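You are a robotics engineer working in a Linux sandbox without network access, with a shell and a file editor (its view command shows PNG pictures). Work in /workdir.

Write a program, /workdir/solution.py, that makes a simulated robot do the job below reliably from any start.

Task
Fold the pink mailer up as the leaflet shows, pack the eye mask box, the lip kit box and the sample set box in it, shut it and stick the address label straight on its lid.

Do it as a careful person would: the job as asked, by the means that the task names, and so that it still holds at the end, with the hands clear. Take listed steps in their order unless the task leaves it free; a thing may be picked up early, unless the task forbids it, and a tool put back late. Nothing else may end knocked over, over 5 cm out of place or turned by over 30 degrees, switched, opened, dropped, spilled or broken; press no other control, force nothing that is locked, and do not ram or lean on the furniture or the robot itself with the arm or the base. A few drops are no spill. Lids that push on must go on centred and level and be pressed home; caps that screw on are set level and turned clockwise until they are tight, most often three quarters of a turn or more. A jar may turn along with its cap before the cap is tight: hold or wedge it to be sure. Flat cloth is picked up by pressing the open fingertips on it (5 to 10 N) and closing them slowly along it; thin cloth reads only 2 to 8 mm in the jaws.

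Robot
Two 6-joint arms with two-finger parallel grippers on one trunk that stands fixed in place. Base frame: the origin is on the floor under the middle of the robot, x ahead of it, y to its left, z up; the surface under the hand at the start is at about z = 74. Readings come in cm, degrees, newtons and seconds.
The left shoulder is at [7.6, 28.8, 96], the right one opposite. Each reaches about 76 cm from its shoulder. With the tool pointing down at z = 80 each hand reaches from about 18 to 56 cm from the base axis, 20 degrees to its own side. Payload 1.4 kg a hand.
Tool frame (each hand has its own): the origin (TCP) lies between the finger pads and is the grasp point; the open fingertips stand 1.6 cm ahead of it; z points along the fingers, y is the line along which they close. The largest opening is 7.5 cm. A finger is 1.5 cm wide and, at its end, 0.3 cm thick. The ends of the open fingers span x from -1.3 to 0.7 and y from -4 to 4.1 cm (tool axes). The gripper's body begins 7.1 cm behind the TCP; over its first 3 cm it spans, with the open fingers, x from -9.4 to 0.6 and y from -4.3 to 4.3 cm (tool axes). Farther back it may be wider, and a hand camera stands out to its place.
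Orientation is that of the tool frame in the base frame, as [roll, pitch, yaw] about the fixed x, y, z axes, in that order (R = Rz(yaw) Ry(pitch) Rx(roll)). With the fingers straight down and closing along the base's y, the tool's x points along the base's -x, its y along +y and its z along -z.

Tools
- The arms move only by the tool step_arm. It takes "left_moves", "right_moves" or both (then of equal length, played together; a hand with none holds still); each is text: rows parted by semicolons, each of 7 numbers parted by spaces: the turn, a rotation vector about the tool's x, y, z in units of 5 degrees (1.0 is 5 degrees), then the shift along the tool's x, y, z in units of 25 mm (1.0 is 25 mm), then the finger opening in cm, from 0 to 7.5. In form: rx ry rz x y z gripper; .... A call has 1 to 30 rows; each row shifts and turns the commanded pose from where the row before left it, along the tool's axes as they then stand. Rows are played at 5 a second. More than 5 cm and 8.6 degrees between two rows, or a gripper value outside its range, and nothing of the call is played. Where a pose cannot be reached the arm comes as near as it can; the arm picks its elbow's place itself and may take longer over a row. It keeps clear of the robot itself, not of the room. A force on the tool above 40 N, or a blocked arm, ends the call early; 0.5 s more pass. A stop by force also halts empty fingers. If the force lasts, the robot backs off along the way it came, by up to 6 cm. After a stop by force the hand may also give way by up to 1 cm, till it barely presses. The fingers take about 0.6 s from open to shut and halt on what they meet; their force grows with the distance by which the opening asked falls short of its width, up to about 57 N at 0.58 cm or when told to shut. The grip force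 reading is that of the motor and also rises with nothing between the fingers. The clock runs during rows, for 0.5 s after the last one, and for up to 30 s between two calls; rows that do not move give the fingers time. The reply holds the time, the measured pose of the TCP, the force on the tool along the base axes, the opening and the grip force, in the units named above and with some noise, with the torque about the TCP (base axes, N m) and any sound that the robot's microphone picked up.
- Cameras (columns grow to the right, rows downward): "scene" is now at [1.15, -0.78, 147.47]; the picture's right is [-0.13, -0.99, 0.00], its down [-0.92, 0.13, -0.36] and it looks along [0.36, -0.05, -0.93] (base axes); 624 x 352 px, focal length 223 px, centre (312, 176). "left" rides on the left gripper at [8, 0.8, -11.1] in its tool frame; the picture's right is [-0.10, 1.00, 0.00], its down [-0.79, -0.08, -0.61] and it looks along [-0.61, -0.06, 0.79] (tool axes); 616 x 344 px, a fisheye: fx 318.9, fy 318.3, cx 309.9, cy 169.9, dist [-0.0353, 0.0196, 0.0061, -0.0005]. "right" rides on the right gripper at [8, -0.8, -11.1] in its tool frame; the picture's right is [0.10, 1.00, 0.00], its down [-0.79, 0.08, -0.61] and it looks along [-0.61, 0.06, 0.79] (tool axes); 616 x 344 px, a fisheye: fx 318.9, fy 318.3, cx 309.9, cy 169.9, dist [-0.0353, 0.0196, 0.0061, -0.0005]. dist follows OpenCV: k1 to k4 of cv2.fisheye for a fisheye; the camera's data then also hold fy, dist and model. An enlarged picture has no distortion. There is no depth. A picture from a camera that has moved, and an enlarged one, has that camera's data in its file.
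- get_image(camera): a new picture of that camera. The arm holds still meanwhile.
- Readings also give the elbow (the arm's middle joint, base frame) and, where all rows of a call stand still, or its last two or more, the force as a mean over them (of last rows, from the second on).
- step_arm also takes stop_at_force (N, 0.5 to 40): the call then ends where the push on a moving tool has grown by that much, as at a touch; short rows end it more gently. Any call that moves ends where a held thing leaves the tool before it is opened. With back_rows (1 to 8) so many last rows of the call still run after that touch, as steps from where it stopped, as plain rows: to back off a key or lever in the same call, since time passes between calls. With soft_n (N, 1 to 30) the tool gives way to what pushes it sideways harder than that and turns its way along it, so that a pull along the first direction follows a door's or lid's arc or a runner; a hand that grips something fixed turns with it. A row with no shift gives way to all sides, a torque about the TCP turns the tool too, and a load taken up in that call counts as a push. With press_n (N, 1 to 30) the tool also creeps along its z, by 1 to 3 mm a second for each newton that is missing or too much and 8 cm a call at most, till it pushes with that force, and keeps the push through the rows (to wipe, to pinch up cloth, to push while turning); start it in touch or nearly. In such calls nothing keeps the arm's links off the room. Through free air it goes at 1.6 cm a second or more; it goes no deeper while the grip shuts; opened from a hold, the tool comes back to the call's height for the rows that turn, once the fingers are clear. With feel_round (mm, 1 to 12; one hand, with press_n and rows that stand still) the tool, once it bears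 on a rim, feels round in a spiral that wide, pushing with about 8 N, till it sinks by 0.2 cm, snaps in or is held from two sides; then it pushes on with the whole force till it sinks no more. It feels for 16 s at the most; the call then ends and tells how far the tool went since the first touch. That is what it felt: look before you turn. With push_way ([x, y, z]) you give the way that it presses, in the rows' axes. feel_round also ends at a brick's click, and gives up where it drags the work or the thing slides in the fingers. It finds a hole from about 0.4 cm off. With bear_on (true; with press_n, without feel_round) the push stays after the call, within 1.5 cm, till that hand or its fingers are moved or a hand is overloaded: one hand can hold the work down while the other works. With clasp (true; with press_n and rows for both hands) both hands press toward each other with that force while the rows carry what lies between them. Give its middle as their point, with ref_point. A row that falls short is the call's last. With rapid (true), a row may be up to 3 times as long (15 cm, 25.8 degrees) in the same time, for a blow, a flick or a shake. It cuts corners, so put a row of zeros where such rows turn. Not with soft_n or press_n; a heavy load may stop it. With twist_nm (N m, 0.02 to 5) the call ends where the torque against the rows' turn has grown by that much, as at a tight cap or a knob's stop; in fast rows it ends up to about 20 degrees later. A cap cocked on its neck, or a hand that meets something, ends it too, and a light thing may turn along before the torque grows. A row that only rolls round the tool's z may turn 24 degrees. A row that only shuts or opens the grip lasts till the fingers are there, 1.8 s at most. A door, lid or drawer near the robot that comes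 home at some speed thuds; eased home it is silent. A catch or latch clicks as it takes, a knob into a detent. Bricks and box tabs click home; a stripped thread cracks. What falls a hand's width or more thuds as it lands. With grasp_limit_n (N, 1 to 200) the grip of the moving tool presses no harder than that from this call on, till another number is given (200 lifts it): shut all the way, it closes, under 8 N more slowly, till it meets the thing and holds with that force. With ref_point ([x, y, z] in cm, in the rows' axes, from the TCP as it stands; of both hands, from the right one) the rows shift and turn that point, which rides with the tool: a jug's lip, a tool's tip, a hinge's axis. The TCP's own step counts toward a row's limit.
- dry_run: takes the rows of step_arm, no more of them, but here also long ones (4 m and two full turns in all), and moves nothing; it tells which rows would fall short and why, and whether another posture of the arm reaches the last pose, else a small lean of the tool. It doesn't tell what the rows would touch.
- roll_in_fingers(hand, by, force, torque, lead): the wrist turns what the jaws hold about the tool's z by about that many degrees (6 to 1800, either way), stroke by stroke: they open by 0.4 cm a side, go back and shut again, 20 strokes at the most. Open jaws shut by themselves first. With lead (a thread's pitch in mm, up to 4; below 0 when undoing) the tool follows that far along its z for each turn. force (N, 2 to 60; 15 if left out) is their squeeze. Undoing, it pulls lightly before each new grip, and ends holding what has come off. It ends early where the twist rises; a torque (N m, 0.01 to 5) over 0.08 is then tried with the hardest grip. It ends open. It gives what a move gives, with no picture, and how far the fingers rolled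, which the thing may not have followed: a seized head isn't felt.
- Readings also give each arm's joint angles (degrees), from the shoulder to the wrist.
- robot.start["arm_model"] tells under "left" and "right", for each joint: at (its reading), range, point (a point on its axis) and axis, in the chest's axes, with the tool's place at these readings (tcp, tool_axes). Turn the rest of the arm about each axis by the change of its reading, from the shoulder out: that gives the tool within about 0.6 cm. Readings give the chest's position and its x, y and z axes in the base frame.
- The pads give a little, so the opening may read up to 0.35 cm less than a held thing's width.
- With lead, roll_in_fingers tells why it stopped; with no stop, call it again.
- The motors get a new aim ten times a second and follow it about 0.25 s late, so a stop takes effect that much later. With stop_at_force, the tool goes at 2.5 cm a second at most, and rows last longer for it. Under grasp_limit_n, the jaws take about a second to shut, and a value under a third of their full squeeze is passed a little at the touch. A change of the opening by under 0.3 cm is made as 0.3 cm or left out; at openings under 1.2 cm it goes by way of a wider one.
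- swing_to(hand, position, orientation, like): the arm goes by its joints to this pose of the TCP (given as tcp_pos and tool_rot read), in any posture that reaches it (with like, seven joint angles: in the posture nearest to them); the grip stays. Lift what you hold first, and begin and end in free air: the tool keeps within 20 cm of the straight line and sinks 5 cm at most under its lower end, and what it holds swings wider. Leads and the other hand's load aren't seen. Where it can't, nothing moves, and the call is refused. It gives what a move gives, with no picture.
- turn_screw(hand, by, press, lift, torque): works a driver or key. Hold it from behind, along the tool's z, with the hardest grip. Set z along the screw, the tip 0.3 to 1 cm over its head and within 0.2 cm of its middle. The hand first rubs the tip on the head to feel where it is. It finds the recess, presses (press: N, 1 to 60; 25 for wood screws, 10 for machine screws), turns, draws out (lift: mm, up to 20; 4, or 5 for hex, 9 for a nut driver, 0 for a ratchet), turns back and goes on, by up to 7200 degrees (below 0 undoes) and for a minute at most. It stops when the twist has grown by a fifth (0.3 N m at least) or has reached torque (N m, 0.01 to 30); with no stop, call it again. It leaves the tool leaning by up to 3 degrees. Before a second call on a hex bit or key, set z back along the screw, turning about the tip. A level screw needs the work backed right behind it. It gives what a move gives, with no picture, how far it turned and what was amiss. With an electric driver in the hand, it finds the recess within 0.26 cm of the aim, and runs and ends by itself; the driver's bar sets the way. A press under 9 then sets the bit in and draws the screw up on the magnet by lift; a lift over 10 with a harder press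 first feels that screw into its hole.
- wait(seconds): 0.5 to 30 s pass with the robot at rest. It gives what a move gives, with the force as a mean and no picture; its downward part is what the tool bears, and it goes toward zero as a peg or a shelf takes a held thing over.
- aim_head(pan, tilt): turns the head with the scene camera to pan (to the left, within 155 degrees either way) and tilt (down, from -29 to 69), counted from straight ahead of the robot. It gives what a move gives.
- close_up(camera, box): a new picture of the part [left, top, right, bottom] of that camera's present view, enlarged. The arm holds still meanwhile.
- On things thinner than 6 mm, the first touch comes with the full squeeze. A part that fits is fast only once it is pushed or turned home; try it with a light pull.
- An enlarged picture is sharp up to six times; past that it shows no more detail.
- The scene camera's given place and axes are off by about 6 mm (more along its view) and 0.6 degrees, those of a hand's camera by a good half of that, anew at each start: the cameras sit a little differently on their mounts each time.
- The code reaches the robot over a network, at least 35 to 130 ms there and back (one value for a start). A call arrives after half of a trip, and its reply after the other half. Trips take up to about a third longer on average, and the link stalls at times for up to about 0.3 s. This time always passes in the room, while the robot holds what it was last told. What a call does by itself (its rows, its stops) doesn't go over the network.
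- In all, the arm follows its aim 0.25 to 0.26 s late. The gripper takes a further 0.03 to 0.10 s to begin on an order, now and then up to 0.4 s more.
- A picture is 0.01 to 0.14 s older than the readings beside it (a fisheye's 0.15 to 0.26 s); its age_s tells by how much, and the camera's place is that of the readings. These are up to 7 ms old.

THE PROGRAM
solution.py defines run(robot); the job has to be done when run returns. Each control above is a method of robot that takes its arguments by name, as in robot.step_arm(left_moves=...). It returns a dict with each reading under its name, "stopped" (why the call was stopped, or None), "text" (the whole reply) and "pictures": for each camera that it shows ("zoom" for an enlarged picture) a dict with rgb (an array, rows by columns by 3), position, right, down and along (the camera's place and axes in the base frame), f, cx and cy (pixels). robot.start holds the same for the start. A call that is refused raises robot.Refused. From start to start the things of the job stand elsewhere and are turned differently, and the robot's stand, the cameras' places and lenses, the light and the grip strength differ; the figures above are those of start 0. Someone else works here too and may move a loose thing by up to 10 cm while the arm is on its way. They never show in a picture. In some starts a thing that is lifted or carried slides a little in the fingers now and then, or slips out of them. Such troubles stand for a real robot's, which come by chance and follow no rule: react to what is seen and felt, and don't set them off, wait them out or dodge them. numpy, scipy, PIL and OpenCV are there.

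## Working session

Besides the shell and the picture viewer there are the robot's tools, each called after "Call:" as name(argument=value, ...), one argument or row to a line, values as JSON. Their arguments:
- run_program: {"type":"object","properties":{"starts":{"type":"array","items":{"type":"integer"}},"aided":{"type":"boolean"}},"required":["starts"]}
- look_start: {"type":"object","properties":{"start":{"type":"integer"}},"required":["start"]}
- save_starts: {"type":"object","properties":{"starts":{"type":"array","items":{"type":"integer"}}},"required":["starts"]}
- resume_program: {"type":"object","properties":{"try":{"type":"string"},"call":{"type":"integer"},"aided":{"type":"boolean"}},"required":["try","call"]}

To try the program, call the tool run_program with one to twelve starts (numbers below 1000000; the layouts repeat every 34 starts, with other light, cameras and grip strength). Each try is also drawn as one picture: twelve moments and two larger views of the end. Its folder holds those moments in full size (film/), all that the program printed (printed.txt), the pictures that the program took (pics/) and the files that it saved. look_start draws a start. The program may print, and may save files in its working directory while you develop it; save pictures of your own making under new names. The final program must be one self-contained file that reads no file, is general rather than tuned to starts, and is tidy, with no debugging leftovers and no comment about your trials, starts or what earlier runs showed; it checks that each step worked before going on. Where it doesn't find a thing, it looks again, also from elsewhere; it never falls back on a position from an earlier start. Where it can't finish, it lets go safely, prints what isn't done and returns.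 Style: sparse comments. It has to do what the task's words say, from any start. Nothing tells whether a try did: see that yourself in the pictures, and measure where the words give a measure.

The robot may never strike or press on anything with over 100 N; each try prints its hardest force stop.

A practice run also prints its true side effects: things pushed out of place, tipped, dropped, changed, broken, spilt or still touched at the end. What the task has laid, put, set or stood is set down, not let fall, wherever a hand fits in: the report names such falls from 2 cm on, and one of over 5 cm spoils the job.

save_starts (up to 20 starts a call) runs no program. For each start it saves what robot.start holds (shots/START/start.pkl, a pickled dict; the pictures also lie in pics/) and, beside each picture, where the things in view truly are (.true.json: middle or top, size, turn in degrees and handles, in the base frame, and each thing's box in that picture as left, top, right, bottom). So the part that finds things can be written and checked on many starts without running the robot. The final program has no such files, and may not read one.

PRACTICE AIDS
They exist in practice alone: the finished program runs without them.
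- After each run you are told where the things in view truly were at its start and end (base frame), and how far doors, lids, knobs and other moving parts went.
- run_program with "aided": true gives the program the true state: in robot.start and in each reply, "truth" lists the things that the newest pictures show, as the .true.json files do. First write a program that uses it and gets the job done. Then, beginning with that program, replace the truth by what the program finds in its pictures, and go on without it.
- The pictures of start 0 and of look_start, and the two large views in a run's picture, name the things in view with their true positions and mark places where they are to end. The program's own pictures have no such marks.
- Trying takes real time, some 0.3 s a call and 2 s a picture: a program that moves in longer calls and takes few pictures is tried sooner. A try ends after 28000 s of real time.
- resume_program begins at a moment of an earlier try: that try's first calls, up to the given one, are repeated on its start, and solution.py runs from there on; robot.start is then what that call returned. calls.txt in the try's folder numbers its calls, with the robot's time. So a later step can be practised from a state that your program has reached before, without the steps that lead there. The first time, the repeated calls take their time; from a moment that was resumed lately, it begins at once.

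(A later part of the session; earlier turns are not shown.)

```bash
cd /workdir && ls src dev && wc -l src/*.py && cat src/a_geo.py src/b_arm.py
```

```text
dev:
base.py
body.py
calfit.pkl
clear.py
dbg.py
draw.py
dry.py
e.py
e034.py
e035.py
e1.py
env.py
fit.py
geo.py
last.sh
lay.py
layouts.py
lib.py
mk.sh
model.py
mont.py
src_old
sub.py
sv.py
t.py
t2.py
t3.py

src:
a_geo.py
b_arm.py
c_view.py
d_model.py
e_fit.py
e_gcartons.py
e_hlabel.py
e_iroom.py
f_job.py
g_ashove.py
g_cartons.py
h_walls.py
i_sides.py
y_run.py
  116 src/a_geo.py
  334 src/b_arm.py
   86 src/c_view.py
  165 src/d_model.py
  208 src/e_fit.py
   57 src/e_gcartons.py
   71 src/e_hlabel.py
   35 src/e_iroom.py
  132 src/f_job.py
   53 src/g_ashove.py
  127 src/g_cartons.py
  279 src/h_walls.py
   77 src/i_sides.py
    5 src/y_run.py
 1745 total
"""Fold the pink mailer, pack the three boxes, shut it and stick on the label."""
import re
from collections import namedtuple

import cv2
import numpy as np
from scipy.optimize import minimize
from scipy.spatial.transform import Rotation

TABLE = 74.0
HANDS = ("left", "right")
X, Y, Z = np.eye(3)
TIP = 1.6 * Z
PINCHED = 0.1
DOWN = np.diag([-1.0, 1.0, -1.0])


class Failed(Exception):
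    """A step of the job could not be done."""


def V(*a):
    return np.array(a, float)


def unit(v):
    return np.asarray(v, float) / np.linalg.norm(v)


def cs(a):
    return np.cos(np.radians(a)), np.sin(np.radians(a))


def wrap(a, period=360.0):
    return (a + period / 2) % period - period / 2


def turn(v):
    return cv2.Rodrigues(np.radians(np.asarray(v, float)))[0]


def rotvec(R):
    return np.degrees(Rotation.from_matrix(R).as_rotvec())


def rx(a):
    return turn(a * X)


def ry(a):
    return turn(a * Y)


def rz(a):
    return turn(a * Z)


def ori(heading, tilt=0.0, roll=0.0):
    """Fingers tilted from straight down towards the heading, then rolled."""
    return rz(heading) @ ry(-tilt) @ DOWN @ rz(roll)


def bearing(v):
    return float(np.degrees(np.arctan2(v[1], v[0])))


class Pose(namedtuple("Pose", "p R grip push free", defaults=(None, np.zeros(3), False))):
    """A pose of a hand. push: the force (N) of the fingertips; free: reached by the joints, not in a line."""

    def moved(self, shift):
        return self._replace(p=self.p + shift, push=np.zeros(3))

    def back(self, distance):
        return self.moved(-distance * self.R[:, 2])

    def opened(self, grip):
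        return self._replace(grip=grip)

    def pushing(self, push):
        return self._replace(push=push)

    def freely(self):
        return self._replace(free=True)

    def carried(self, before, after):
        """The pose that rides along with a thing (anything with an R and a centre) from one place to the next."""
        Q = after.R @ before.R.T
        return self._replace(p=after.centre + Q @ (self.p - before.centre), R=Q @ self.R)


Block = namedtuple("Block", "centre R half")


def distance(blocks, points):
    """How far each point lies outside the nearest of the blocks."""
    centres, Rs, halves = (np.array(part) for part in zip(*blocks))
    beyond = np.abs((points - centres[:, None]) @ Rs) - halves[:, None]
    return (np.linalg.norm(np.maximum(beyond, 0), axis=-1) + np.minimum(beyond.max(-1), 0)).min(0)


TRUNK = Block(np.zeros(3), np.eye(3), V(16.4, 39.4, 87.5))


def at(point, R, grip=None, finger=0, push=np.zeros(3)):
    """Pose with a fingertip (finger = +-1) or the middle of both tips at the point."""
    offset = TIP + (finger * grip / 2 * Y if finger else 0)
    return Pose(np.asarray(point, float) - R @ offset, R, grip, push)


def tool(along, closing):
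    """Orientation with the fingers pointing along one direction and the tool's y nearest to the other."""
    z = unit(along)
    x = unit(np.cross(closing, z))
    return np.c_[x, np.cross(z, x), z]


class Arm:
    """Kinematics of one arm, with the errors between its readings and its true pose."""
    USED = [0, 1, 3, 4, 5, 6]
    # joint zeros, mount of the arm, mount of the camera (degrees, cm)
    SPREAD = V(1.2, 1.2, 1.2, 1.8, 1.3, 2.2, .3, .3, .3, .6, .6, .05, .3, .3, .3, .25, .25, .25)
    SAG = V(0, 0.09, 0.15, 0.25, 0.45, 0)
    FRICTION = V(0.3, 0.7, 0.45, 0.45, 0.45, 0.35)
    STIFFNESS = V(1.4, 1.4, 1.4, 0.175, 0.175, 0.175)
    HAND = V(*[(x, y, -8.6, 1.5) for x in (-7.9, -4.4, -0.9) for y in (-3, 0, 3)], (-4.4, 0, -13, 3.3),
             (-4.4, 0, -17, 3.3), (-3, 0, -5, 2.5), (1.5, 0, -13.5, 1), (5, 0, -12.7, 1), (8.5, 0, -12, 1.9))
    FINGER = V((0, 0.2, 1.1, 0.5), (-0.7, 0.4, -0.8, 1.1), (-1.6, 0.6, -3, 1.7))

    def __init__(self, name, start):
        model, chest = start["arm_model"][name], V(*start["chest position"])
        self.name = name
        self.side = 1 if name == "left" else -1
        self.zero = np.array(model["at"])[self.USED]
        self.limits = np.array(model["range"])[self.USED]
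        self.points = np.array(model["point"])[self.USED] + chest
        self.axes = np.array([unit(model["axis"][i]) for i in self.USED])
        self.tcp = model["tcp"] + chest
        u, _, vt = np.linalg.svd(np.array(model["tool_axes"]).T)
        self.tool = u @ vt
        self.error = np.zeros(len(self.SPREAD))
        self.q = self.zero.copy()
        self.read(start)
        self.sync(self.read_p, self.read_R)
        self.grip = float(np.clip(self.opening, 0, 7.5))
        self.adrift = False
        self.other = None
        self.rest = at(V(24, 42 * self.side, 100), ori(20 * self.side), 7.5).freely()

    def forward(self, q):
        R, t, points, axes = np.eye(3), np.zeros(3), [], []
        for axis, point, angle in zip(self.axes, self.points, q - self.zero):
            points.append(R @ point + t)
            axes.append(R @ axis)
            Q = turn(axis * angle)
            t = t + R @ (point - Q @ point)
            R = R @ Q
        return R @ self.tcp + t, R @ self.tool, np.array(points), np.array(axes)

    def inverse(self, p, R, q=None, margin=0.0):
        """Joint angles for a pose and how far they miss it."""
        if q is None:
            heading = self.axes[0, 2] * bearing(p - 24 * R[:, 2] - self.points[0])
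            q = V(heading, 35, 110, 20, 90, 0)
        for _ in range(40):
            p1, R1, points, axes = self.forward(q)
            miss = np.r_[p - p1, 20 * cv2.Rodrigues(R @ R1.T)[0].ravel()]
            if np.linalg.norm(miss) < 0.005:
                break
            J = np.r_[np.cross(axes, p1 - points).T, 20 * axes.T]
            step = np.degrees(np.linalg.solve(J.T @ J + 0.3 * np.eye(6), J.T @ miss))
            step *= min(1, 20 / np.abs(step).max())
            q = np.clip(q + step, self.limits[:, 0] + margin, self.limits[:, 1] - margin)
            q[2] = max(q[2], 12)
        return q, float(np.linalg.norm(miss))

    def sag(self, q):
        p, R, points, axes = self.forward(q)
        masses = ((points[1:3].mean(0), 2, 0.9), (points[2:4].mean(0), 3, 1.2),
                  (points[4], 4, 0.4), (p - 11 * R[:, 2], 6, 0.9))
        torque = np.zeros(6)
        for centre, joints, kg in masses:
            torque[:joints] -= 0.098 * kg * np.cross(axes, centre - points)[:joints, 2]
        return self.SAG * (torque - V(0, 7, 0, 0, 0, 0))

    def true_pose(self, q, error=None):
        e = self.error if error is None else error
        p, R = self.forward(q + e[:6] + self.sag(q))[:2]
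        Q = turn(e[9:12])
        return self.points[0] + e[6:9] + Q @ (p - self.points[0]), Q @ R

    def joints_for(self, pose, near=None):
        """Joint readings at which the hand truly has this pose, and by how much it falls short."""
        e, Q = self.error, turn(self.error[9:12])
        p = self.points[0] + Q.T @ (pose.p - self.points[0] - e[6:9])
        q, miss = self.inverse(p, Q.T @ pose.R, None if near is None else near + e[:6], -5.0)
        q = q - e[:6] - self.sag(q)
        return q, miss + np.maximum(0, np.maximum(self.limits[:, 0] + 1.5 - q, q - self.limits[:, 1] + 1.5)).sum()

    def links(self, q):
        """Spheres (centres, radii) along the forearm, the wrist, the hand, its fingers and its camera."""
        p, R, points, _ = self.forward(q)
        hand = p + V((-3.8, 0, -18.4), (-4.4, 0, -9), (-3, 0, -5), TIP, (0, 0, -14), (8.5, 0, -12)) @ R.T
        ends = ((points[2], 6.0, points[3], 6.0), (points[3], 4.7, points[4], 4.7), (hand[0], 4.3, hand[1], 5.3),
                (hand[2], 3.0, hand[3], 0.0), (hand[4], 1.5, hand[5], 1.5))
        spheres = np.vstack([np.linspace(np.r_[a, r], np.r_[b, s], 7) for a, r, b, s in ends])
        return spheres[:, :3], spheres[:, 3]

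    def hull(self, q, grip=None):
        """Spheres (centres, radii) that fill the arm from its elbow on; with the fingers if their opening is given."""
        p, R = self.true_pose(q)
        points, hand = self.forward(q)[2], self.HAND
        if grip is not None:
            hand = np.vstack([hand, *[(self.FINGER + (0, grip / 2, 0, 0)) * (1, k, 1, 1) for k in (-1, 1)]])
        arm = np.vstack([np.linspace(points[2], points[3], 6), np.linspace(points[3], points[4], 3)])
        return np.vstack([arm, p + hand[:, :3] @ R.T]), np.r_[np.full(len(arm), 4.0), hand[:, 3]]

    def outline(self):
        """Spheres (centre, radius) that cover the whole arm as it stands."""
        points = self.forward(self.q)[2]
        upper = np.linspace(np.r_[points[1], 5.5], np.r_[points[2], 7.5], 7)
        return np.vstack([upper, np.c_[self.links(self.q)]])

    def clearance(self, q, blocks, grip=None):
        centres, radii = self.hull(q, grip)
        return (distance(blocks, centres) - radii).min() if blocks else np.inf

    def gap(self, q, other_q):
        (a, r), (b, s) = self.links(q), self.other.links(other_q)
        return (np.linalg.norm(a[:, None] - b, axis=2) - r[:, None] - s).min()

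    def room(self, q):
        """How far the arm stays from the trunk, the table and the ends of its joints' ranges."""
        centres, radii = self.links(q)
        trunk = distance([TRUNK], centres) - radii
        table = (centres[:, 2] - radii - TABLE)[np.r_[0:21, 28:35]]
        return min(trunk.min(), table.min(), np.minimum(q - self.limits[:, 0], self.limits[:, 1] - q).min() / 3)

    def rate(self, poses, blocks=(), other_q=None, floor=0.0):
        """The least room along the poses; below zero where they are out of reach. It stops at the floor."""
        q, worst = None, np.inf
        for pose in poses:
            q, miss = self.joints_for(pose, q)
            worst = min(worst, self.room(q), self.clearance(q, blocks)) if miss < 0.1 else -miss
            if other_q is not None:
                worst = min(worst, self.gap(q, other_q))
            if worst < floor:
                break
        return worst

    def read(self, reply):
        self.read_p = V(*reply[self.name + "_tcp_pos"])
        self.read_R = Rotation.from_euler("xyz", reply[self.name + "_tool_rot"], degrees=True).as_matrix()
        self.q = self.inverse(self.read_p, self.read_R, np.array(reply[self.name + "_joint angles"])[self.USED], -5.0)[0]
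        self.opening = reply[self.name + "_opening"]
        self.force = V(*reply[self.name + "_contact_force"])

    def sync(self, p, R):
        self.sent = (p, R)
        self.aim = self.inverse(p, R, self.q, -5.0)[0]
        self.lead, self.push = np.zeros(6), np.zeros(3)

    @property
    def pose(self):
        return Pose(*self.true_pose(self.q), self.opening)

    @property
    def goal(self):
        return Pose(*self.true_pose(self.aim), self.grip, self.push)

    def tip(self, finger=0):
        p, R, opening = self.pose[:3]
        return p + R @ (TIP + finger * opening / 2 * Y)

    def counts(self, way, speed, spin):
        """How many steps each leg of the way takes."""
        legs = zip([self.goal, *way], way)
        return [int(np.ceil(max(np.linalg.norm(b.p - a.p) / speed, np.linalg.norm(rotvec(a.R.T @ b.R)) / spin,
                                np.linalg.norm(b.push - a.push) / 3.5, 0.5) - 0.02)) for a, b in legs]

    def plan(self, way, counts, blocks):
        """Evenly spaced steps along the way: joint readings, opening and push."""
        last, q, out = self.goal, self.aim, []
        for pose, count in zip(way, counts):
            pose = pose._replace(grip=last.grip) if pose.grip is None else pose
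            if pose.free:
                out += self.travel(q, last.grip, pose, blocks)
                last, q = pose, out[-1][0]
                continue
            swing = rotvec(last.R.T @ pose.R)
            for k in np.arange(1, count + 1) / count:
                q, miss = self.joints_for(Pose(last.p + k * (pose.p - last.p), last.R @ turn(k * swing)), q)
                if miss > 3.0:
                    raise Failed(f"the {self.name} hand cannot reach {np.round(pose.p)}")
                out.append((np.clip(q, self.limits[:, 0] + 1.5, self.limits[:, 1] - 1.5),
                            last.grip + k * (pose.grip - last.grip), last.push + k * (pose.push - last.push)))
            last = pose
        return out

    def sweep(self, stops):
        """Joint angles, a row apart, straight from stop to stop."""
        out = []
        for q, end in zip(stops, stops[1:]):
            hands = [self.forward(q + k * (end - q))[:2] for k in np.linspace(0, 1, 9)]
            fastest = max(max(np.linalg.norm(b[0] - a[0]) / 3.6, np.linalg.norm(rotvec(a[1].T @ b[1])) / 6.5)
                          for a, b in zip(hands, hands[1:]))
            out += list(np.linspace(q, end, int(8 * fastest) + 2)[1:])
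        return out

    def travel(self, q, grip, pose, blocks):
        """Steps that take the joints from q to the pose, higher up where something is in the way."""
        low, high = self.limits[:, 0] + 1.5, self.limits[:, 1] - 1.5
        end, miss = self.joints_for(pose)
        if miss > 3.0:
            raise Failed(f"the {self.name} hand cannot reach {np.round(pose.p)}")
        end, wide = np.clip(end, low, high), max(grip, pose.grip)

        def spare(joints):
            return min(self.clearance(joints, blocks, wide), self.gap(joints, self.other.aim), self.room(joints) + 1.5)

        def raised(joints, height, back):
            p, R = self.forward(joints)[:2]
            return self.inverse(p + height * Z - back * R[:, 2], R, joints, 4.0)[0]

        def routes():
            yield []
            for height, back in ((6, 0), (3, 6), (13, 0), (12, 8), (22, 0)):
                up, down = raised(q, height, back), raised(end, height, back)
                yield from ([down], [up], [up, down], [up, self.joints_for(self.rest)[0], down])

        enough, best = min(2.5, spare(q) - 0.2, spare(end) - 0.2), (-np.inf, None)
        for vias in routes():
            path = self.sweep([q, *vias, end])
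            best = max(best, (min(map(spare, path)), path), key=lambda option: option[0])
            if best[0] >= enough:
                break
        grips = np.linspace(grip, pose.grip, len(best[1]) + 1)[1:]
        return [(joints, opening, np.zeros(3)) for joints, opening in zip(best[1], grips)]

    def rows(self, steps):
        """Rows for step_arm; each joint is led by its friction and by the push that it has to give."""
        out = []
        for q, grip, push in steps:
            p, R, points, axes = self.forward(q)
            torque = np.cross(axes, p + R @ TIP - points) / 100 @ np.c_[push, self.push]
            give, before = (torque / self.STIFFNESS[:, None]).T
            self.lead = np.clip(self.lead + 4 * (q - self.aim) + give - before, -self.FRICTION, self.FRICTION)
            p, R = self.forward(np.clip(q + self.lead + give, self.limits[:, 0] + 0.5, self.limits[:, 1] - 0.5))[:2]
            p0, R0 = self.sent
            swing, shift = rotvec(R0.T @ R), R0.T @ (p - p0)
            part = 1 / max(1, np.linalg.norm(swing) / 8.5, np.linalg.norm(shift) / 4.9)
            p, R = p0 + part * R0 @ shift, R0 @ turn(part * swing)
            row = np.r_[part * swing / 5, part * shift / 2.5, np.clip(grip, 0, 7.5)]
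            out.append(" ".join(f"{x:.4f}" for x in row))
            self.sent, self.aim, self.grip, self.push = (p, R), q, grip, push
        return "; ".join(out)


class Rig:
    """The robot, moved and read in true coordinates."""
    HEAD_SPREAD = V(.45, .45, .7, .45, .45, .45)

    def __init__(self, robot):
        self.robot = robot
        self.left, self.right = (Arm(name, robot.start) for name in HANDS)
        self.arms = {"left": self.left, "right": self.right}
        self.left.other, self.right.other = self.right, self.left
        self.obstacles = list
        self.head_error = np.zeros(6)
        self.scene = robot.start["pictures"]["scene"]
        self.reply = robot.start
        self.clicks = 0

    def call(self, name, **args):
        self.reply = getattr(self.robot, name)(**args)
        for arm in self.arms.values():
            if arm.name + "_tcp_pos" in self.reply:
                arm.read(self.reply)
        return self.reply

    def move(self, ways, speed=3.0, spin=6.5, together=False, **options):
        """Play the ways {arm: [poses]}; speed in cm and spin in degrees a row. together: pose for pose in step."""
        for arm, way in ways.items():
            if arm.adrift and way[0].free:
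                self.resync(arm)
        counts = {arm: arm.counts(way, speed, spin) for arm, way in ways.items()}
        if together:
            counts = dict.fromkeys(ways, np.max(list(counts.values()), 0))
        plans = {arm: arm.plan(way, counts[arm], self.obstacles()) for arm, way in ways.items()}
        count, done = max(map(len, plans.values())), 0
        plans = {arm: steps + steps[-1:] * (count - len(steps)) for arm, steps in plans.items()}
        while done < count:
            reply = self.play({arm: steps[done:done + 30] for arm, steps in plans.items()}, **options)
            if "out of reach" in reply["text"]:
                for arm in plans:
                    arm.adrift = True
            if not reply["stopped"]:
                done += 30
                continue
            # A stop sets the commands of both hands to their readings; a hand that was holding takes up its push again.
            idle = {arm: [(arm.aim, arm.grip, arm.push)] * 2 for arm in self.arms.values() if arm not in plans}
            for arm in self.arms.values():
                arm.sync(arm.read_p, arm.read_R)
                arm.adrift = True
            if idle:
                self.play(idle)
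            slip = re.search(r"row (\d+)[^:]*: the held thing left", reply["text"])
            if not slip:
                return False
            done += max(int(slip[1]) - 1, 1)
        return True

    def play(self, plans, **options):
        reply = self.call("step_arm", **{arm.name + "_moves": arm.rows(steps) for arm, steps in plans.items()}, **options)
        self.clicks += reply["text"].count("click")
        return reply

    def go(self, arm, *way, **options):
        return self.move({arm: way}, **options)

    def grip(self, arm, opening, limit=200):
        """Work the fingers alone and wait for them."""
        self.play({arm: [(arm.aim, opening, arm.push)] * 2}, grasp_limit_n=limit)
        return arm.opening

    def resync(self, arm):
        """Command the present pose outright, since rows only add to a command that is no longer known exactly."""
        p, R = arm.forward(arm.q)[:2]
        try:
            self.call("swing_to", hand=arm.name, position=p.tolist(), like=np.insert(arm.q, 2, 0).tolist(),
                      orientation=Rotation.from_matrix(R).as_euler("xyz", degrees=True).tolist())
        except self.robot.Refused:
            return
        arm.sync(p, R)
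        arm.adrift = False

    def hand_view(self, arm):
        return View(self.call("get_image", camera=arm.name)["pictures"][arm.name], self, arm)

    def scene_view(self, centre=None, half=None):
        """The whole scene, or an enlargement that spans half (cm) to each side of the centre."""
        if centre is None:
            self.scene = self.call("get_image", camera="scene")["pictures"]["scene"]
            return View(self.scene, self)
        whole = View(self.scene, self)
        reach = self.scene["f"] * half / ((centre - whole.eye) @ whole.axes[2]) * whole.size / whole.size[0]
        middle = np.clip(whole.px(centre), reach, whole.size - reach)
        box = np.r_[middle - reach, middle + reach].astype(int).tolist()
        return View(self.call("close_up", camera="scene", box=box)["pictures"]["zoom"], self)
```

```bash
cd /workdir && cat src/c_view.py src/d_model.py src/e_fit.py
```

```text
class View:
    """A picture with its camera's corrected pose."""

    def __init__(self, pic, rig, arm=None):
        self.pic, self.rig, self.arm = pic, rig, arm
        self.rgb = cv2.GaussianBlur(pic["rgb"].astype(np.float32), (0, 0), 0.8) + 6
        self.light = np.log(self.rgb[..., 1])
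        self.red = np.log(self.rgb[..., 0]) - self.light
        self.blue = np.log(self.rgb[..., 2]) - self.light
        self.size = V(*self.rgb.shape[1::-1])
        self.given = V(*pic["position"]), np.array([pic["right"], pic["down"], pic["along"]], float)
        self.arms = np.vstack([other.outline() for other in rig.arms.values() if other is not arm])
        if arm:
            self.q, self.opening = arm.q, arm.opening
            self.mount = (self.given[0] - arm.read_p) @ arm.read_R, self.given[1] @ arm.read_R
        self.place()

    def pose(self, error):
        if not self.arm:
            eye, axes = self.given
            return eye + error[:3] @ axes, turn(error[3:]).T @ axes
        p, R = self.arm.true_pose(self.q, error)
        return p + R @ (self.mount[0] + error[12:15]), self.mount[1] @ turn(error[15:]).T @ R.T

    def place(self, error=None, slip=np.zeros(6)):
        """Set the camera's pose from the calibration and a small slip of this one picture."""
        if error is None:
            error = self.arm.error if self.arm else self.rig.head_error
        eye, axes = self.pose(error)
        self.eye, self.axes = eye + slip[:3], axes @ turn(slip[3:]).T

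    def pose_jacobian(self, error):
        eye, axes = self.pose(error)
        moved = [self.pose(error + 0.1 * e) for e in np.eye(len(error))]
        return np.array([np.r_[p - eye, rotvec(a.T @ axes)] for p, a in moved]).T / 0.1

    def px(self, points):
        d, pic = (np.asarray(points, float) - self.eye) @ self.axes.T, self.pic
        if pic.get("model") == "fisheye":
            r = np.hypot(d[..., 0], d[..., 1]) + 1e-9
            t = np.arctan2(r, d[..., 2])
            scale = t * np.polyval(np.r_[pic["dist"][::-1], 1], t * t) / r
        else:
            scale = 1 / np.maximum(d[..., 2], 1e-3)
        return d[..., :2] * scale[..., None] * (pic["f"], pic.get("fy", pic["f"])) + (pic["cx"] - 0.5, pic["cy"] - 0.5)

    def rays(self, px):
        pic = self.pic
        d = (np.asarray(px, float) + 0.5 - (pic["cx"], pic["cy"])) / (pic["f"], pic.get("fy", pic["f"]))
        depth = np.ones(d.shape[:-1])
        if pic.get("model") == "fisheye":
            r = t = np.linalg.norm(d, axis=-1) + 1e-9
            for _ in range(6):
                t = r / np.polyval(np.r_[pic["dist"][::-1], 1], t * t)
            depth = r / np.tan(t)
        return np.concatenate([d, depth[..., None]], -1) @ self.axes

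    def on_level(self, px, z):
        rays = self.rays(px)
        return self.eye + rays * ((z - self.eye[2]) / np.minimum(rays[..., 2:], -1e-6))

    def sees(self, points, border=3):
        px = self.px(points)
        ahead = (points - self.eye) @ self.axes[2] > 2
        return ahead & (px > border).all(-1) & (px < self.size - 1 - border).all(-1)

    def hidden(self, points):
        """Which of the points lie behind an arm."""
        sight, out = points - self.eye, np.zeros(points.shape[:-1], bool)
        length = np.linalg.norm(sight, axis=-1)
        for sphere in self.arms:
            centre = sphere[:3] - self.eye
            along = np.clip(sight @ centre / length, 0, length)
            out |= centre @ centre - along * (2 * sight @ centre / length - along) < sphere[3] ** 2
        return out

    def sample(self, image, px):
        px = px.astype(np.float32)
        return cv2.remap(image, px[..., 0], px[..., 1], cv2.INTER_LINEAR, borderMode=cv2.BORDER_REPLICATE)

    def gradient(self, points, normal):
        """How the picture's coordinate along each normal grows as the point moves."""
        return np.stack([((self.px(points + 0.01 * e) - self.px(points - 0.01 * e)) * normal).sum(-1) / 0.02
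                         for e in np.eye(3)], -1)


# The blank in flat coordinates: u along the floor, v towards the lid, z up from the table.
CARD = 0.3
WALL = 6.3


def _panels():
    ear = [(8.98, 6.25), (14.1, 6.25), (14.42, 6.6), (14.42, 10.4), (12.0, 11.72), (8.98, 11.98)]
    wing = [(8.18, 12.4), (9.3, 12.7), (10.4, 13.35), (11.5, 14.35), (12.5, 15.7), (13.5, 17.3),
            (13.5, 21.25), (8.18, 23.0)]
    tuck = [(7.72, 23.64), (7.72, 27.3), (7.55, 28.1), (7.1, 28.75), (6.5, 29.17), (5.7, 29.32)]

    def flip(outline, a, b=1):
        return [(a * u, b * v) for u, v in outline]

    def both(outline):
        return outline + flip(outline, -1)[::-1]

    # name: parent, point on the crease, its axis, outline
    out = {"floor": (None, (0, 0), (1, 0), both([(9.33, -5.9), (9.33, 5.9)])),
           "front": ("floor", (0, -5.9), (-1, 0),
                     both([(9.0, -5.9), (9.0, -12.12), (1.05, -12.12), (0.85, -11.5), (0.35, -11.1)])),
           "back": ("floor", (0, 5.9), (1, 0), both([(9.0, 5.9), (9.0, 12.19)])),
           "lid": ("back", (0, 12.19), (1, 0), both([(8.18, 12.19), (8.18, 23.64)])),
           "tuck": ("lid", (0, 23.64), (1, 0), both(tuck))}
    for side, k in (("R", 1), ("L", -1)):
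        for name, parent, u, outline in (
                ("outer", "floor", 9.33, [(9.33, -6.0), (15.63, -6.0), (15.63, 6.0), (9.33, 6.0)]),
                ("top", "outer" + side, 15.63, [(15.63, -5.6), (16.31, -5.6), (16.31, 5.6), (15.63, 5.6)]),
                ("inner", "top" + side, 16.31, [(16.31, -5.6), (22.42, -5.3), (22.42, 5.3), (16.31, 5.6)]),
                ("earF", "front", 8.98, flip(ear, 1, -1)), ("earB", "back", 8.98, ear), ("wing", "lid", 8.18, wing)):
            out[name + side] = (parent, (u * k, 0), (0, -k), flip(outline, k))
    return out


PANELS = _panels()
NAMES = list(PANELS)


def _carries():
    """carries[i, j]: the crease of panel i moves panel j."""
    out = np.eye(len(NAMES), dtype=bool)
    for j, name in enumerate(NAMES[1:], 1):
        out[:, j] |= out[:, NAMES.index(PANELS[name][0])]
    return out


def _layout():
    ids = np.full((1000, 1000), -1, np.int8)
    for i, name in enumerate(NAMES):
        mask = np.zeros(ids.shape, np.uint8)
        cv2.fillPoly(mask, [np.round((np.array(PANELS[name][3]) + (25, 15)) * 320).astype(np.int32)], 1, shift=4)
        ids[mask > 0] = i
    return ids


CARRIES = _carries()
LAYOUT = _layout()


def panel_at(uv):
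    cell = np.clip(np.round((uv + (25, 15)) * 20), 0, 999).astype(int)
    return LAYOUT[cell[..., 1], cell[..., 0]]


def _edge_samples(step=0.6):
    """Rows of: panel, u, v, outward direction, the panel across the crease or -1."""
    rows = []
    for i, name in enumerate(NAMES):
        outline = np.array(PANELS[name][3])
        for a, b in zip(outline, np.roll(outline, -1, 0)):
            count = max(1, int(np.linalg.norm(b - a) / step))
            normal = unit([(b - a)[1], (a - b)[0]])
            for t in (np.arange(count) + 0.5) / count:
                p = a + (b - a) * t
                out = normal if panel_at(p - 0.15 * normal) == i else -normal
                other = int(panel_at(p + 0.12 * out))
                joined = other >= 0 and (PANELS[NAMES[other]][0] == name or PANELS[name][0] == NAMES[other])
                rows.append((i, *p, *out, other if joined else -1))
    return np.array(rows)


EDGES = _edge_samples()


class Mailer:
    """Pose of the mailer's floor and the angles of its creases."""

    def __init__(self, R, t, angles=None):
        self.R, self.t = R, np.array(t, float)
        self.angles = {**dict.fromkeys(NAMES[1:], 0.0), **(angles or {})}
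        frames = {"floor": (self.R, self.t)}
        self.pivots, self.axes = np.zeros((2, len(NAMES), 3))
        for i, name in enumerate(NAMES[1:], 1):
            parent, point, axis, _ = PANELS[name]
            pivot, Q = V(*point, CARD / 2), turn(V(*axis, 0) * self.angles[name])
            R, t = frames[parent]
            frames[name] = R @ Q, t + R @ (pivot - Q @ pivot)
            self.pivots[i], self.axes[i] = R @ pivot + t, R @ V(*axis, 0)
        self.Rs, self.ts = (np.array(part) for part in zip(*frames.values()))

    @classmethod
    def lying(cls, x, y, yaw, angles=None):
        return cls(rz(yaw), V(x, y, TABLE), angles)

    def __call__(self, u, v, z=0.0):
        return self.t + self.R @ V(u, v, z)

    def __getitem__(self, crease):
        return self.angles[crease]

    def local(self, points):
        return (np.asarray(points) - self.t) @ self.R

    @property
    def yaw(self):
        return bearing(self.R[:, 0])

    @property
    def centre(self):
        """The middle of the back wall's crease, about which the blank balances."""
        return self(0, 5.9)

    def frame(self, panel):
        return self.Rs[NAMES.index(panel)]

    def bent(self, **angles):
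        return Mailer(self.R, self.t, {**self.angles, **angles})

    def placed(self, centre, R):
        return Mailer(R, centre - 5.9 * R[:, 1], self.angles)

    def towards(self, other, share):
        """That share of the way to the other's pose and angles."""
        moved = self.placed(self.centre + share * (other.centre - self.centre), turn(share * rotvec(other.R @ self.R.T)) @ self.R)
        return moved.bent(**{name: a + share * (other[name] - a) for name, a in self.angles.items()})

    def rim(self):
        k = EDGES[::3, 0].astype(int)
        return np.einsum("nij,nj->ni", self.Rs[k, :, :2], EDGES[::3, 1:3]) + self.ts[k]

    def on(self, panel, u, v, z=CARD / 2):
        i = NAMES.index(panel)
        return self.Rs[i] @ V(u, v, z) + self.ts[i]

    def blocks(self, *panels):
        out = []
        for name in panels or NAMES:
            outline = np.array(PANELS[name][3])
            low, high = outline.min(0), outline.max(0)
            out.append(Block(self.on(name, *(low + high) / 2), self.frame(name), V(*(high - low) / 2, CARD / 2)))
        return out

    def first_hit(self, eye, points, skip=None):
        """Along the rays from the eye through the points: the nearest panel and its range (1 at the point)."""
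        start = np.einsum("kji,kj->ki", self.Rs, eye - self.ts)
        way = (points - eye) @ self.Rs
        reach = (CARD / 2 - start[:, None, 2]) / np.where(np.abs(way[..., 2]) < 1e-6, 1e-6, way[..., 2])
        hit = panel_at(start[:, None, :2] + reach[..., None] * way[..., :2]) == np.arange(len(NAMES))[:, None]
        if skip is not None:
            hit[skip, np.arange(len(points))] = False
        reach = np.where(hit & (reach > 0), reach, np.inf)
        best = reach.min(0)
        return np.where(np.isfinite(best), reach.argmin(0), -1), best


Matches = namedtuple("Matches", "panel points normal offset scale plain tried")


def edge_matches(view, m, reach):
    """The model's visible edges and how far from them (px) the picture shows them, within reach (cm)."""
    k = EDGES[:, 0].astype(int)
    Rs, ts = m.Rs[k], m.ts[k]
    facing = np.sign(((view.eye - ts) * Rs[:, :, 2]).sum(1))
    points = np.einsum("nij,nj->ni", Rs, np.c_[EDGES[:, 1:3], CARD / 2 * (1 + facing)]) + ts
    outward = np.einsum("nij,nj->ni", Rs[:, :, :2], EDGES[:, 3:5])
    sight = points - view.eye
    dist = np.linalg.norm(sight, axis=1)
    across = np.cross(sight, np.cross(outward, Rs[:, :, 2]))
    across *= (np.sign((across * outward).sum(1)) / (np.linalg.norm(across, axis=1) + 1e-9))[:, None]
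    ok = view.sees(points) & (np.abs((Rs[:, :, 2] * sight).sum(1)) > 0.12 * dist)
    ok &= m.first_hit(view.eye, points - 0.15 * outward, k)[1] > 1 - 0.25 / dist
    ok &= np.maximum(*[m.first_hit(view.eye, points + s * across, k)[0] for s in (0.35, 0.7)]) < 0
    if not ok.any():
        return None
    k, points, across, dist = k[ok], points[ok], across[ok], dist[ok]
    px = view.px(points)
    along = view.px(points + 0.1 * np.cross(outward, Rs[:, :, 2])[ok]) - px
    normal = along[:, ::-1] * (1, -1) / (np.linalg.norm(along, axis=1)[:, None] + 1e-9)
    normal *= np.sign((normal * (view.px(points + 0.1 * across) - px)).sum(1))[:, None]
    scale = view.pic["f"] / dist
    span = np.clip(reach * scale, 2.5, 45)[:, None]
    steps = np.arange(-int(span.max()) - 6, int(span.max()) + 7)
    line = px[:, None] + steps[None, :, None] * normal[:, None]
    red, light = view.sample(view.red, line), view.sample(view.light, line)
    inside = (line > 0).all(2) & (line < view.size - 1).all(2)
    s = steps[4:-4]
    slope = red[:, 3:-5] - red[:, 5:-3]
    good = (red[:, :-8] - red[:, 8:] > 0.14) & (np.abs(light[:, :-8] - light[:, 8:]) < 0.45)
    good &= (np.abs(s) <= span) & inside[:, :-8] & inside[:, 8:]
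    score = np.where(good, slope * np.exp(-0.5 * (s / span) ** 2), 0)
    row, j = np.arange(len(k)), np.clip(score.argmax(1), 1, len(s) - 2)
    a, b, c = slope[row, j - 1], slope[row, j], slope[row, j + 1]
    found = (score[row, j] > 0.03) & (b >= a) & (b >= c)
    offset = s[j] + np.clip(0.5 * (a - c) / np.minimum(a - 2 * b + c, -1e-6), -0.5, 0.5)
    plain = ~view.hidden(points)
    return Matches(k[found], points[found], normal[found], offset[found], scale[found], plain[found], plain.sum())


def fingertip(view, k):
    """Where a hand's camera shows the end of an open finger against the pink card, or None."""
    p, R = view.arm.true_pose(view.q)
    x, y = np.round(view.px(p + R @ V(0.6, k * 3.9, 1.62))).astype(int) - 28
    patch = cv2.resize(view.rgb[y:y + 56, x:x + 56, 0], None, fx=4, fy=4, interpolation=cv2.INTER_CUBIC)
    finger, ground = np.percentile(patch[-24:], 15), np.median(patch[:40])
    if np.percentile(view.red[y:y + 20, x + 8:x + 48], 5) < 0.15:
        return None
    count, labels, stats, _ = cv2.connectedComponentsWithStats((patch < (finger + ground) / 2).astype(np.uint8))
    if count < 2 or ground < 1.7 * finger:
        return None
    rows, columns = np.nonzero(labels == 1 + stats[1:, cv2.CC_STAT_AREA].argmax())
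    top = rows.min()
    end = columns[rows < top + 12]
    around = patch[max(0, top - 40):max(1, top - 12), max(0, end.min() - 24):end.max() + 24]
    if top < 30 or rows.max() < len(patch) - 1 or np.ptp(end) > 48 or around.min() < 0.8 * ground:
        return None
    return V(x, y) + (V(end.mean(), top) - 1.5) / 4


def calibrate_camera(arm, views):
    """Fit the hand camera's mount to the fingertips: the arm's errors and their information matrix."""
    info = np.diag(arm.SPREAD ** -2.0)
    seen = {k: [px for px in (fingertip(view, k) for view in views) if px is not None] for k in (-1, 1)}
    seen = {k: np.median(px, 0) for k, px in seen.items() if px}
    if not seen:
        return arm.error, info

    def misses(error):
        views[0].place(error)
        p, R = arm.true_pose(views[0].q, error)
        return np.concatenate([views[0].px(p + R @ V(0.6, k * 3.9, 1.62)) - px for k, px in seen.items()])

    miss = misses(arm.error)
    J = np.stack([misses(arm.error + 0.1 * e) - miss for e in np.eye(len(info))], 1) / 0.1
    info = info + J.T @ J
    return arm.error - np.linalg.solve(info, J.T @ miss), info


Fit = namedtuple("Fit", "mailer share count spread")


def fit_mailer(views, start, shift=1.5, spin=4.0, free=None, priors=None, lift=0.0,
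               reaches=(2.5, 1.8, 1.2, 0.8, 0.5, 0.35)):
    """Fit the mailer's pose and its free creases {name: spread} to the views.

    With priors {arm or None: (mean, information)}, the calibration of those cameras is fitted too.
    """
    free, priors = free or {}, priors or {}
    creases = [NAMES.index(name) for name in free]
    slips = [V(.1, .1, .1, .2, .2, .2) if view.arm else V(.03, .03, .03, .02, .02, .02) for view in views]
    spread = np.r_[shift, shift, 0.03 + lift, 0.1 + 4 * lift, 0.1 + 4 * lift, spin, list(free.values()), np.concatenate(slips)]
    own, first, blocks = 6 + len(free), len(spread), {}
    for key, (mean, _) in priors.items():
        blocks[key], first = slice(first, first + len(mean)), first + len(mean)
    info, x = np.zeros((first, first)), np.zeros(first)
    info[:len(spread), :len(spread)] = np.diag(spread ** -2.0)
    for key, block in blocks.items():
        info[block, block] = priors[key][1]
    camera = [view.pose_jacobian(priors[view.arm][0]) if view.arm in priors else None for view in views]

    def state():
        for i, view in enumerate(views):
            error = priors[view.arm][0] + x[blocks[view.arm]] if view.arm in priors else None
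            view.place(error, x[own + 6 * i:own + 6 * i + 6])
        angles = {name: start[name] + change for name, change in zip(free, x[6:])}
        return Mailer(turn(x[3:6]) @ start.R, start.t + x[:3], {**start.angles, **angles})

    for reach in reaches:
        m, rows, found = state(), [], []
        for i, view in enumerate(views):
            e = edge_matches(view, m, reach)
            if not e or not len(e.panel):
                continue
            g = view.gradient(e.points, e.normal)
            J = np.zeros((len(g), len(x)))
            J[:, :6] = np.c_[g, np.radians(np.cross(e.points - m.t, g))]
            for j, c in enumerate(creases):
                J[:, 6 + j] = np.radians(np.cross(e.points - m.pivots[c], g) @ m.axes[c]) * CARRIES[c, e.panel]
            J[:, own + 6 * i:own + 6 * i + 6] = moved = -np.c_[g, np.radians(np.cross(e.points - view.eye, g))]
            if camera[i] is not None:
                J[:, blocks[view.arm]] = moved @ camera[i]
            rows.append(J)
            found.append((e.offset, e.scale, e.plain, [e.tried]))
        if not rows:
            return Fit(start, 0.0, 0, dict(free))
        J = np.vstack(rows)
        offset, scale, plain, tried = map(np.concatenate, zip(*found))
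        step = np.zeros(len(x))
        for _ in range(6):
            weight = 1 / (1 + ((offset - J @ step) / np.maximum(0.35 * reach * scale, 1.2)) ** 2) ** 2
            weight /= 1.5 ** 2 + (0.12 * scale) ** 2
            H = J.T @ (J * weight[:, None]) + info
            step = np.linalg.solve(H, J.T @ (weight * offset) - info @ x)
        x += step
    m = state()
    for key, block in blocks.items():
        if key:
            key.error = priors[key][0] + x[block]
        else:
            views[0].rig.head_error = priors[key][0] + x[block]
    close = np.abs(offset - J @ step) < np.maximum(1.5, 0.15 * scale)
    return Fit(m, (close & plain).sum() / max(tried.sum(), 20), int(close.sum()), dict(zip(free, np.sqrt(np.diag(np.linalg.inv(H)))[6:])))


class Plan:
    """The view warped onto a level plane, as seen from straight above."""

    def __init__(self, view, z, x_range, y_range, step):
        xs, ys = np.arange(*x_range, step), np.arange(*y_range, step)
        self.origin, self.step = V(xs[0], ys[0]), step
        self.points = np.stack([*np.meshgrid(xs, ys), np.full((len(ys), len(xs)), z)], -1)
        self.seen = view.sees(self.points, 1)
        px = view.px(self.points)
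        self.red, self.blue, self.light = (view.sample(image, px) for image in (view.red, view.blue, view.light))

    def xy(self, cell):
        return self.origin + self.step * np.asarray(cell, float)


def table_colour(view):
    plan = Plan(view, TABLE, (25, 60), (-45, 30), 1.0)
    grey = plan.seen & (np.abs(plan.red) < 0.2) & (np.abs(plan.blue) < 0.25) & (plan.light > 4.2)
    return [np.median(image[grey]) for image in (plan.red, plan.blue, plan.light)]


def pinkness(view):
    """1 where the picture shows pink card, -1 where it shows something else and 0 where it is too dark to tell."""
    red, blue, light = table_colour(view)
    pink = (view.red - red > 0.2) & (view.red - red < 0.9) & (view.blue - blue > -0.08)
    return np.where(pink, 1, np.where(view.light > light - 0.5, -1, 0)).astype(np.float32)


def find_blank(view):
    """Coarse pose of the flat blank and the share of it that shows pink."""
    plan = Plan(view, TABLE + CARD, (-10, 100), (-65, 70), 0.5)
    evidence = view.sample(pinkness(view), view.px(plan.points)) * plan.seen
    grid = np.stack(np.meshgrid(*[np.arange(-31, 31.1, 0.5)] * 2), -1)
    best = (-np.inf,)
    for yaw in range(-180, 180, 3):
        shape = (panel_at(grid @ rz(yaw)[:2, :2]) >= 0).astype(np.float32)
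        _, score, _, cell = cv2.minMaxLoc(cv2.matchTemplate(evidence, shape, cv2.TM_CCORR))
        best = max(best, (score / shape.sum(), *(plan.xy(cell) + 31), yaw))
    return Mailer.lying(*best[1:]), best[0]


def search_mailer(view, m):
    """Shift and turn the mailer on the table till its silhouette covers the pink best."""
    evidence = cv2.resize(pinkness(view), None, fx=0.5, fy=0.5, interpolation=cv2.INTER_AREA)
    panels = [np.array([m.on(name, *p) for p in PANELS[name][3]]) - m.centre for name in NAMES]
    corners, ends = np.vstack(panels), np.cumsum([len(panel) for panel in panels])[:-1]

    def cover(x):
        mask = np.zeros(evidence.shape, np.uint8)
        px = view.px(m.centre + V(*x[:2], 0) + corners @ rz(x[2]).T)
        for outline in np.split(np.round(4 * px).astype(np.int32), ends):
            cv2.fillPoly(mask, [outline], 1, shift=3)
        return evidence[mask > 0].sum()

    x = np.zeros(3)
    for step, count in ((3.5, 3), (1.6, 2), (0.7, 2)):
        x = max(x + step * np.mgrid[[slice(-count, count + 1)] * 3].reshape(3, -1).T * (1, 1, 3.5), key=cover)
    return m.placed(m.centre + V(*x[:2], 0), rz(x[2]) @ m.R)
```

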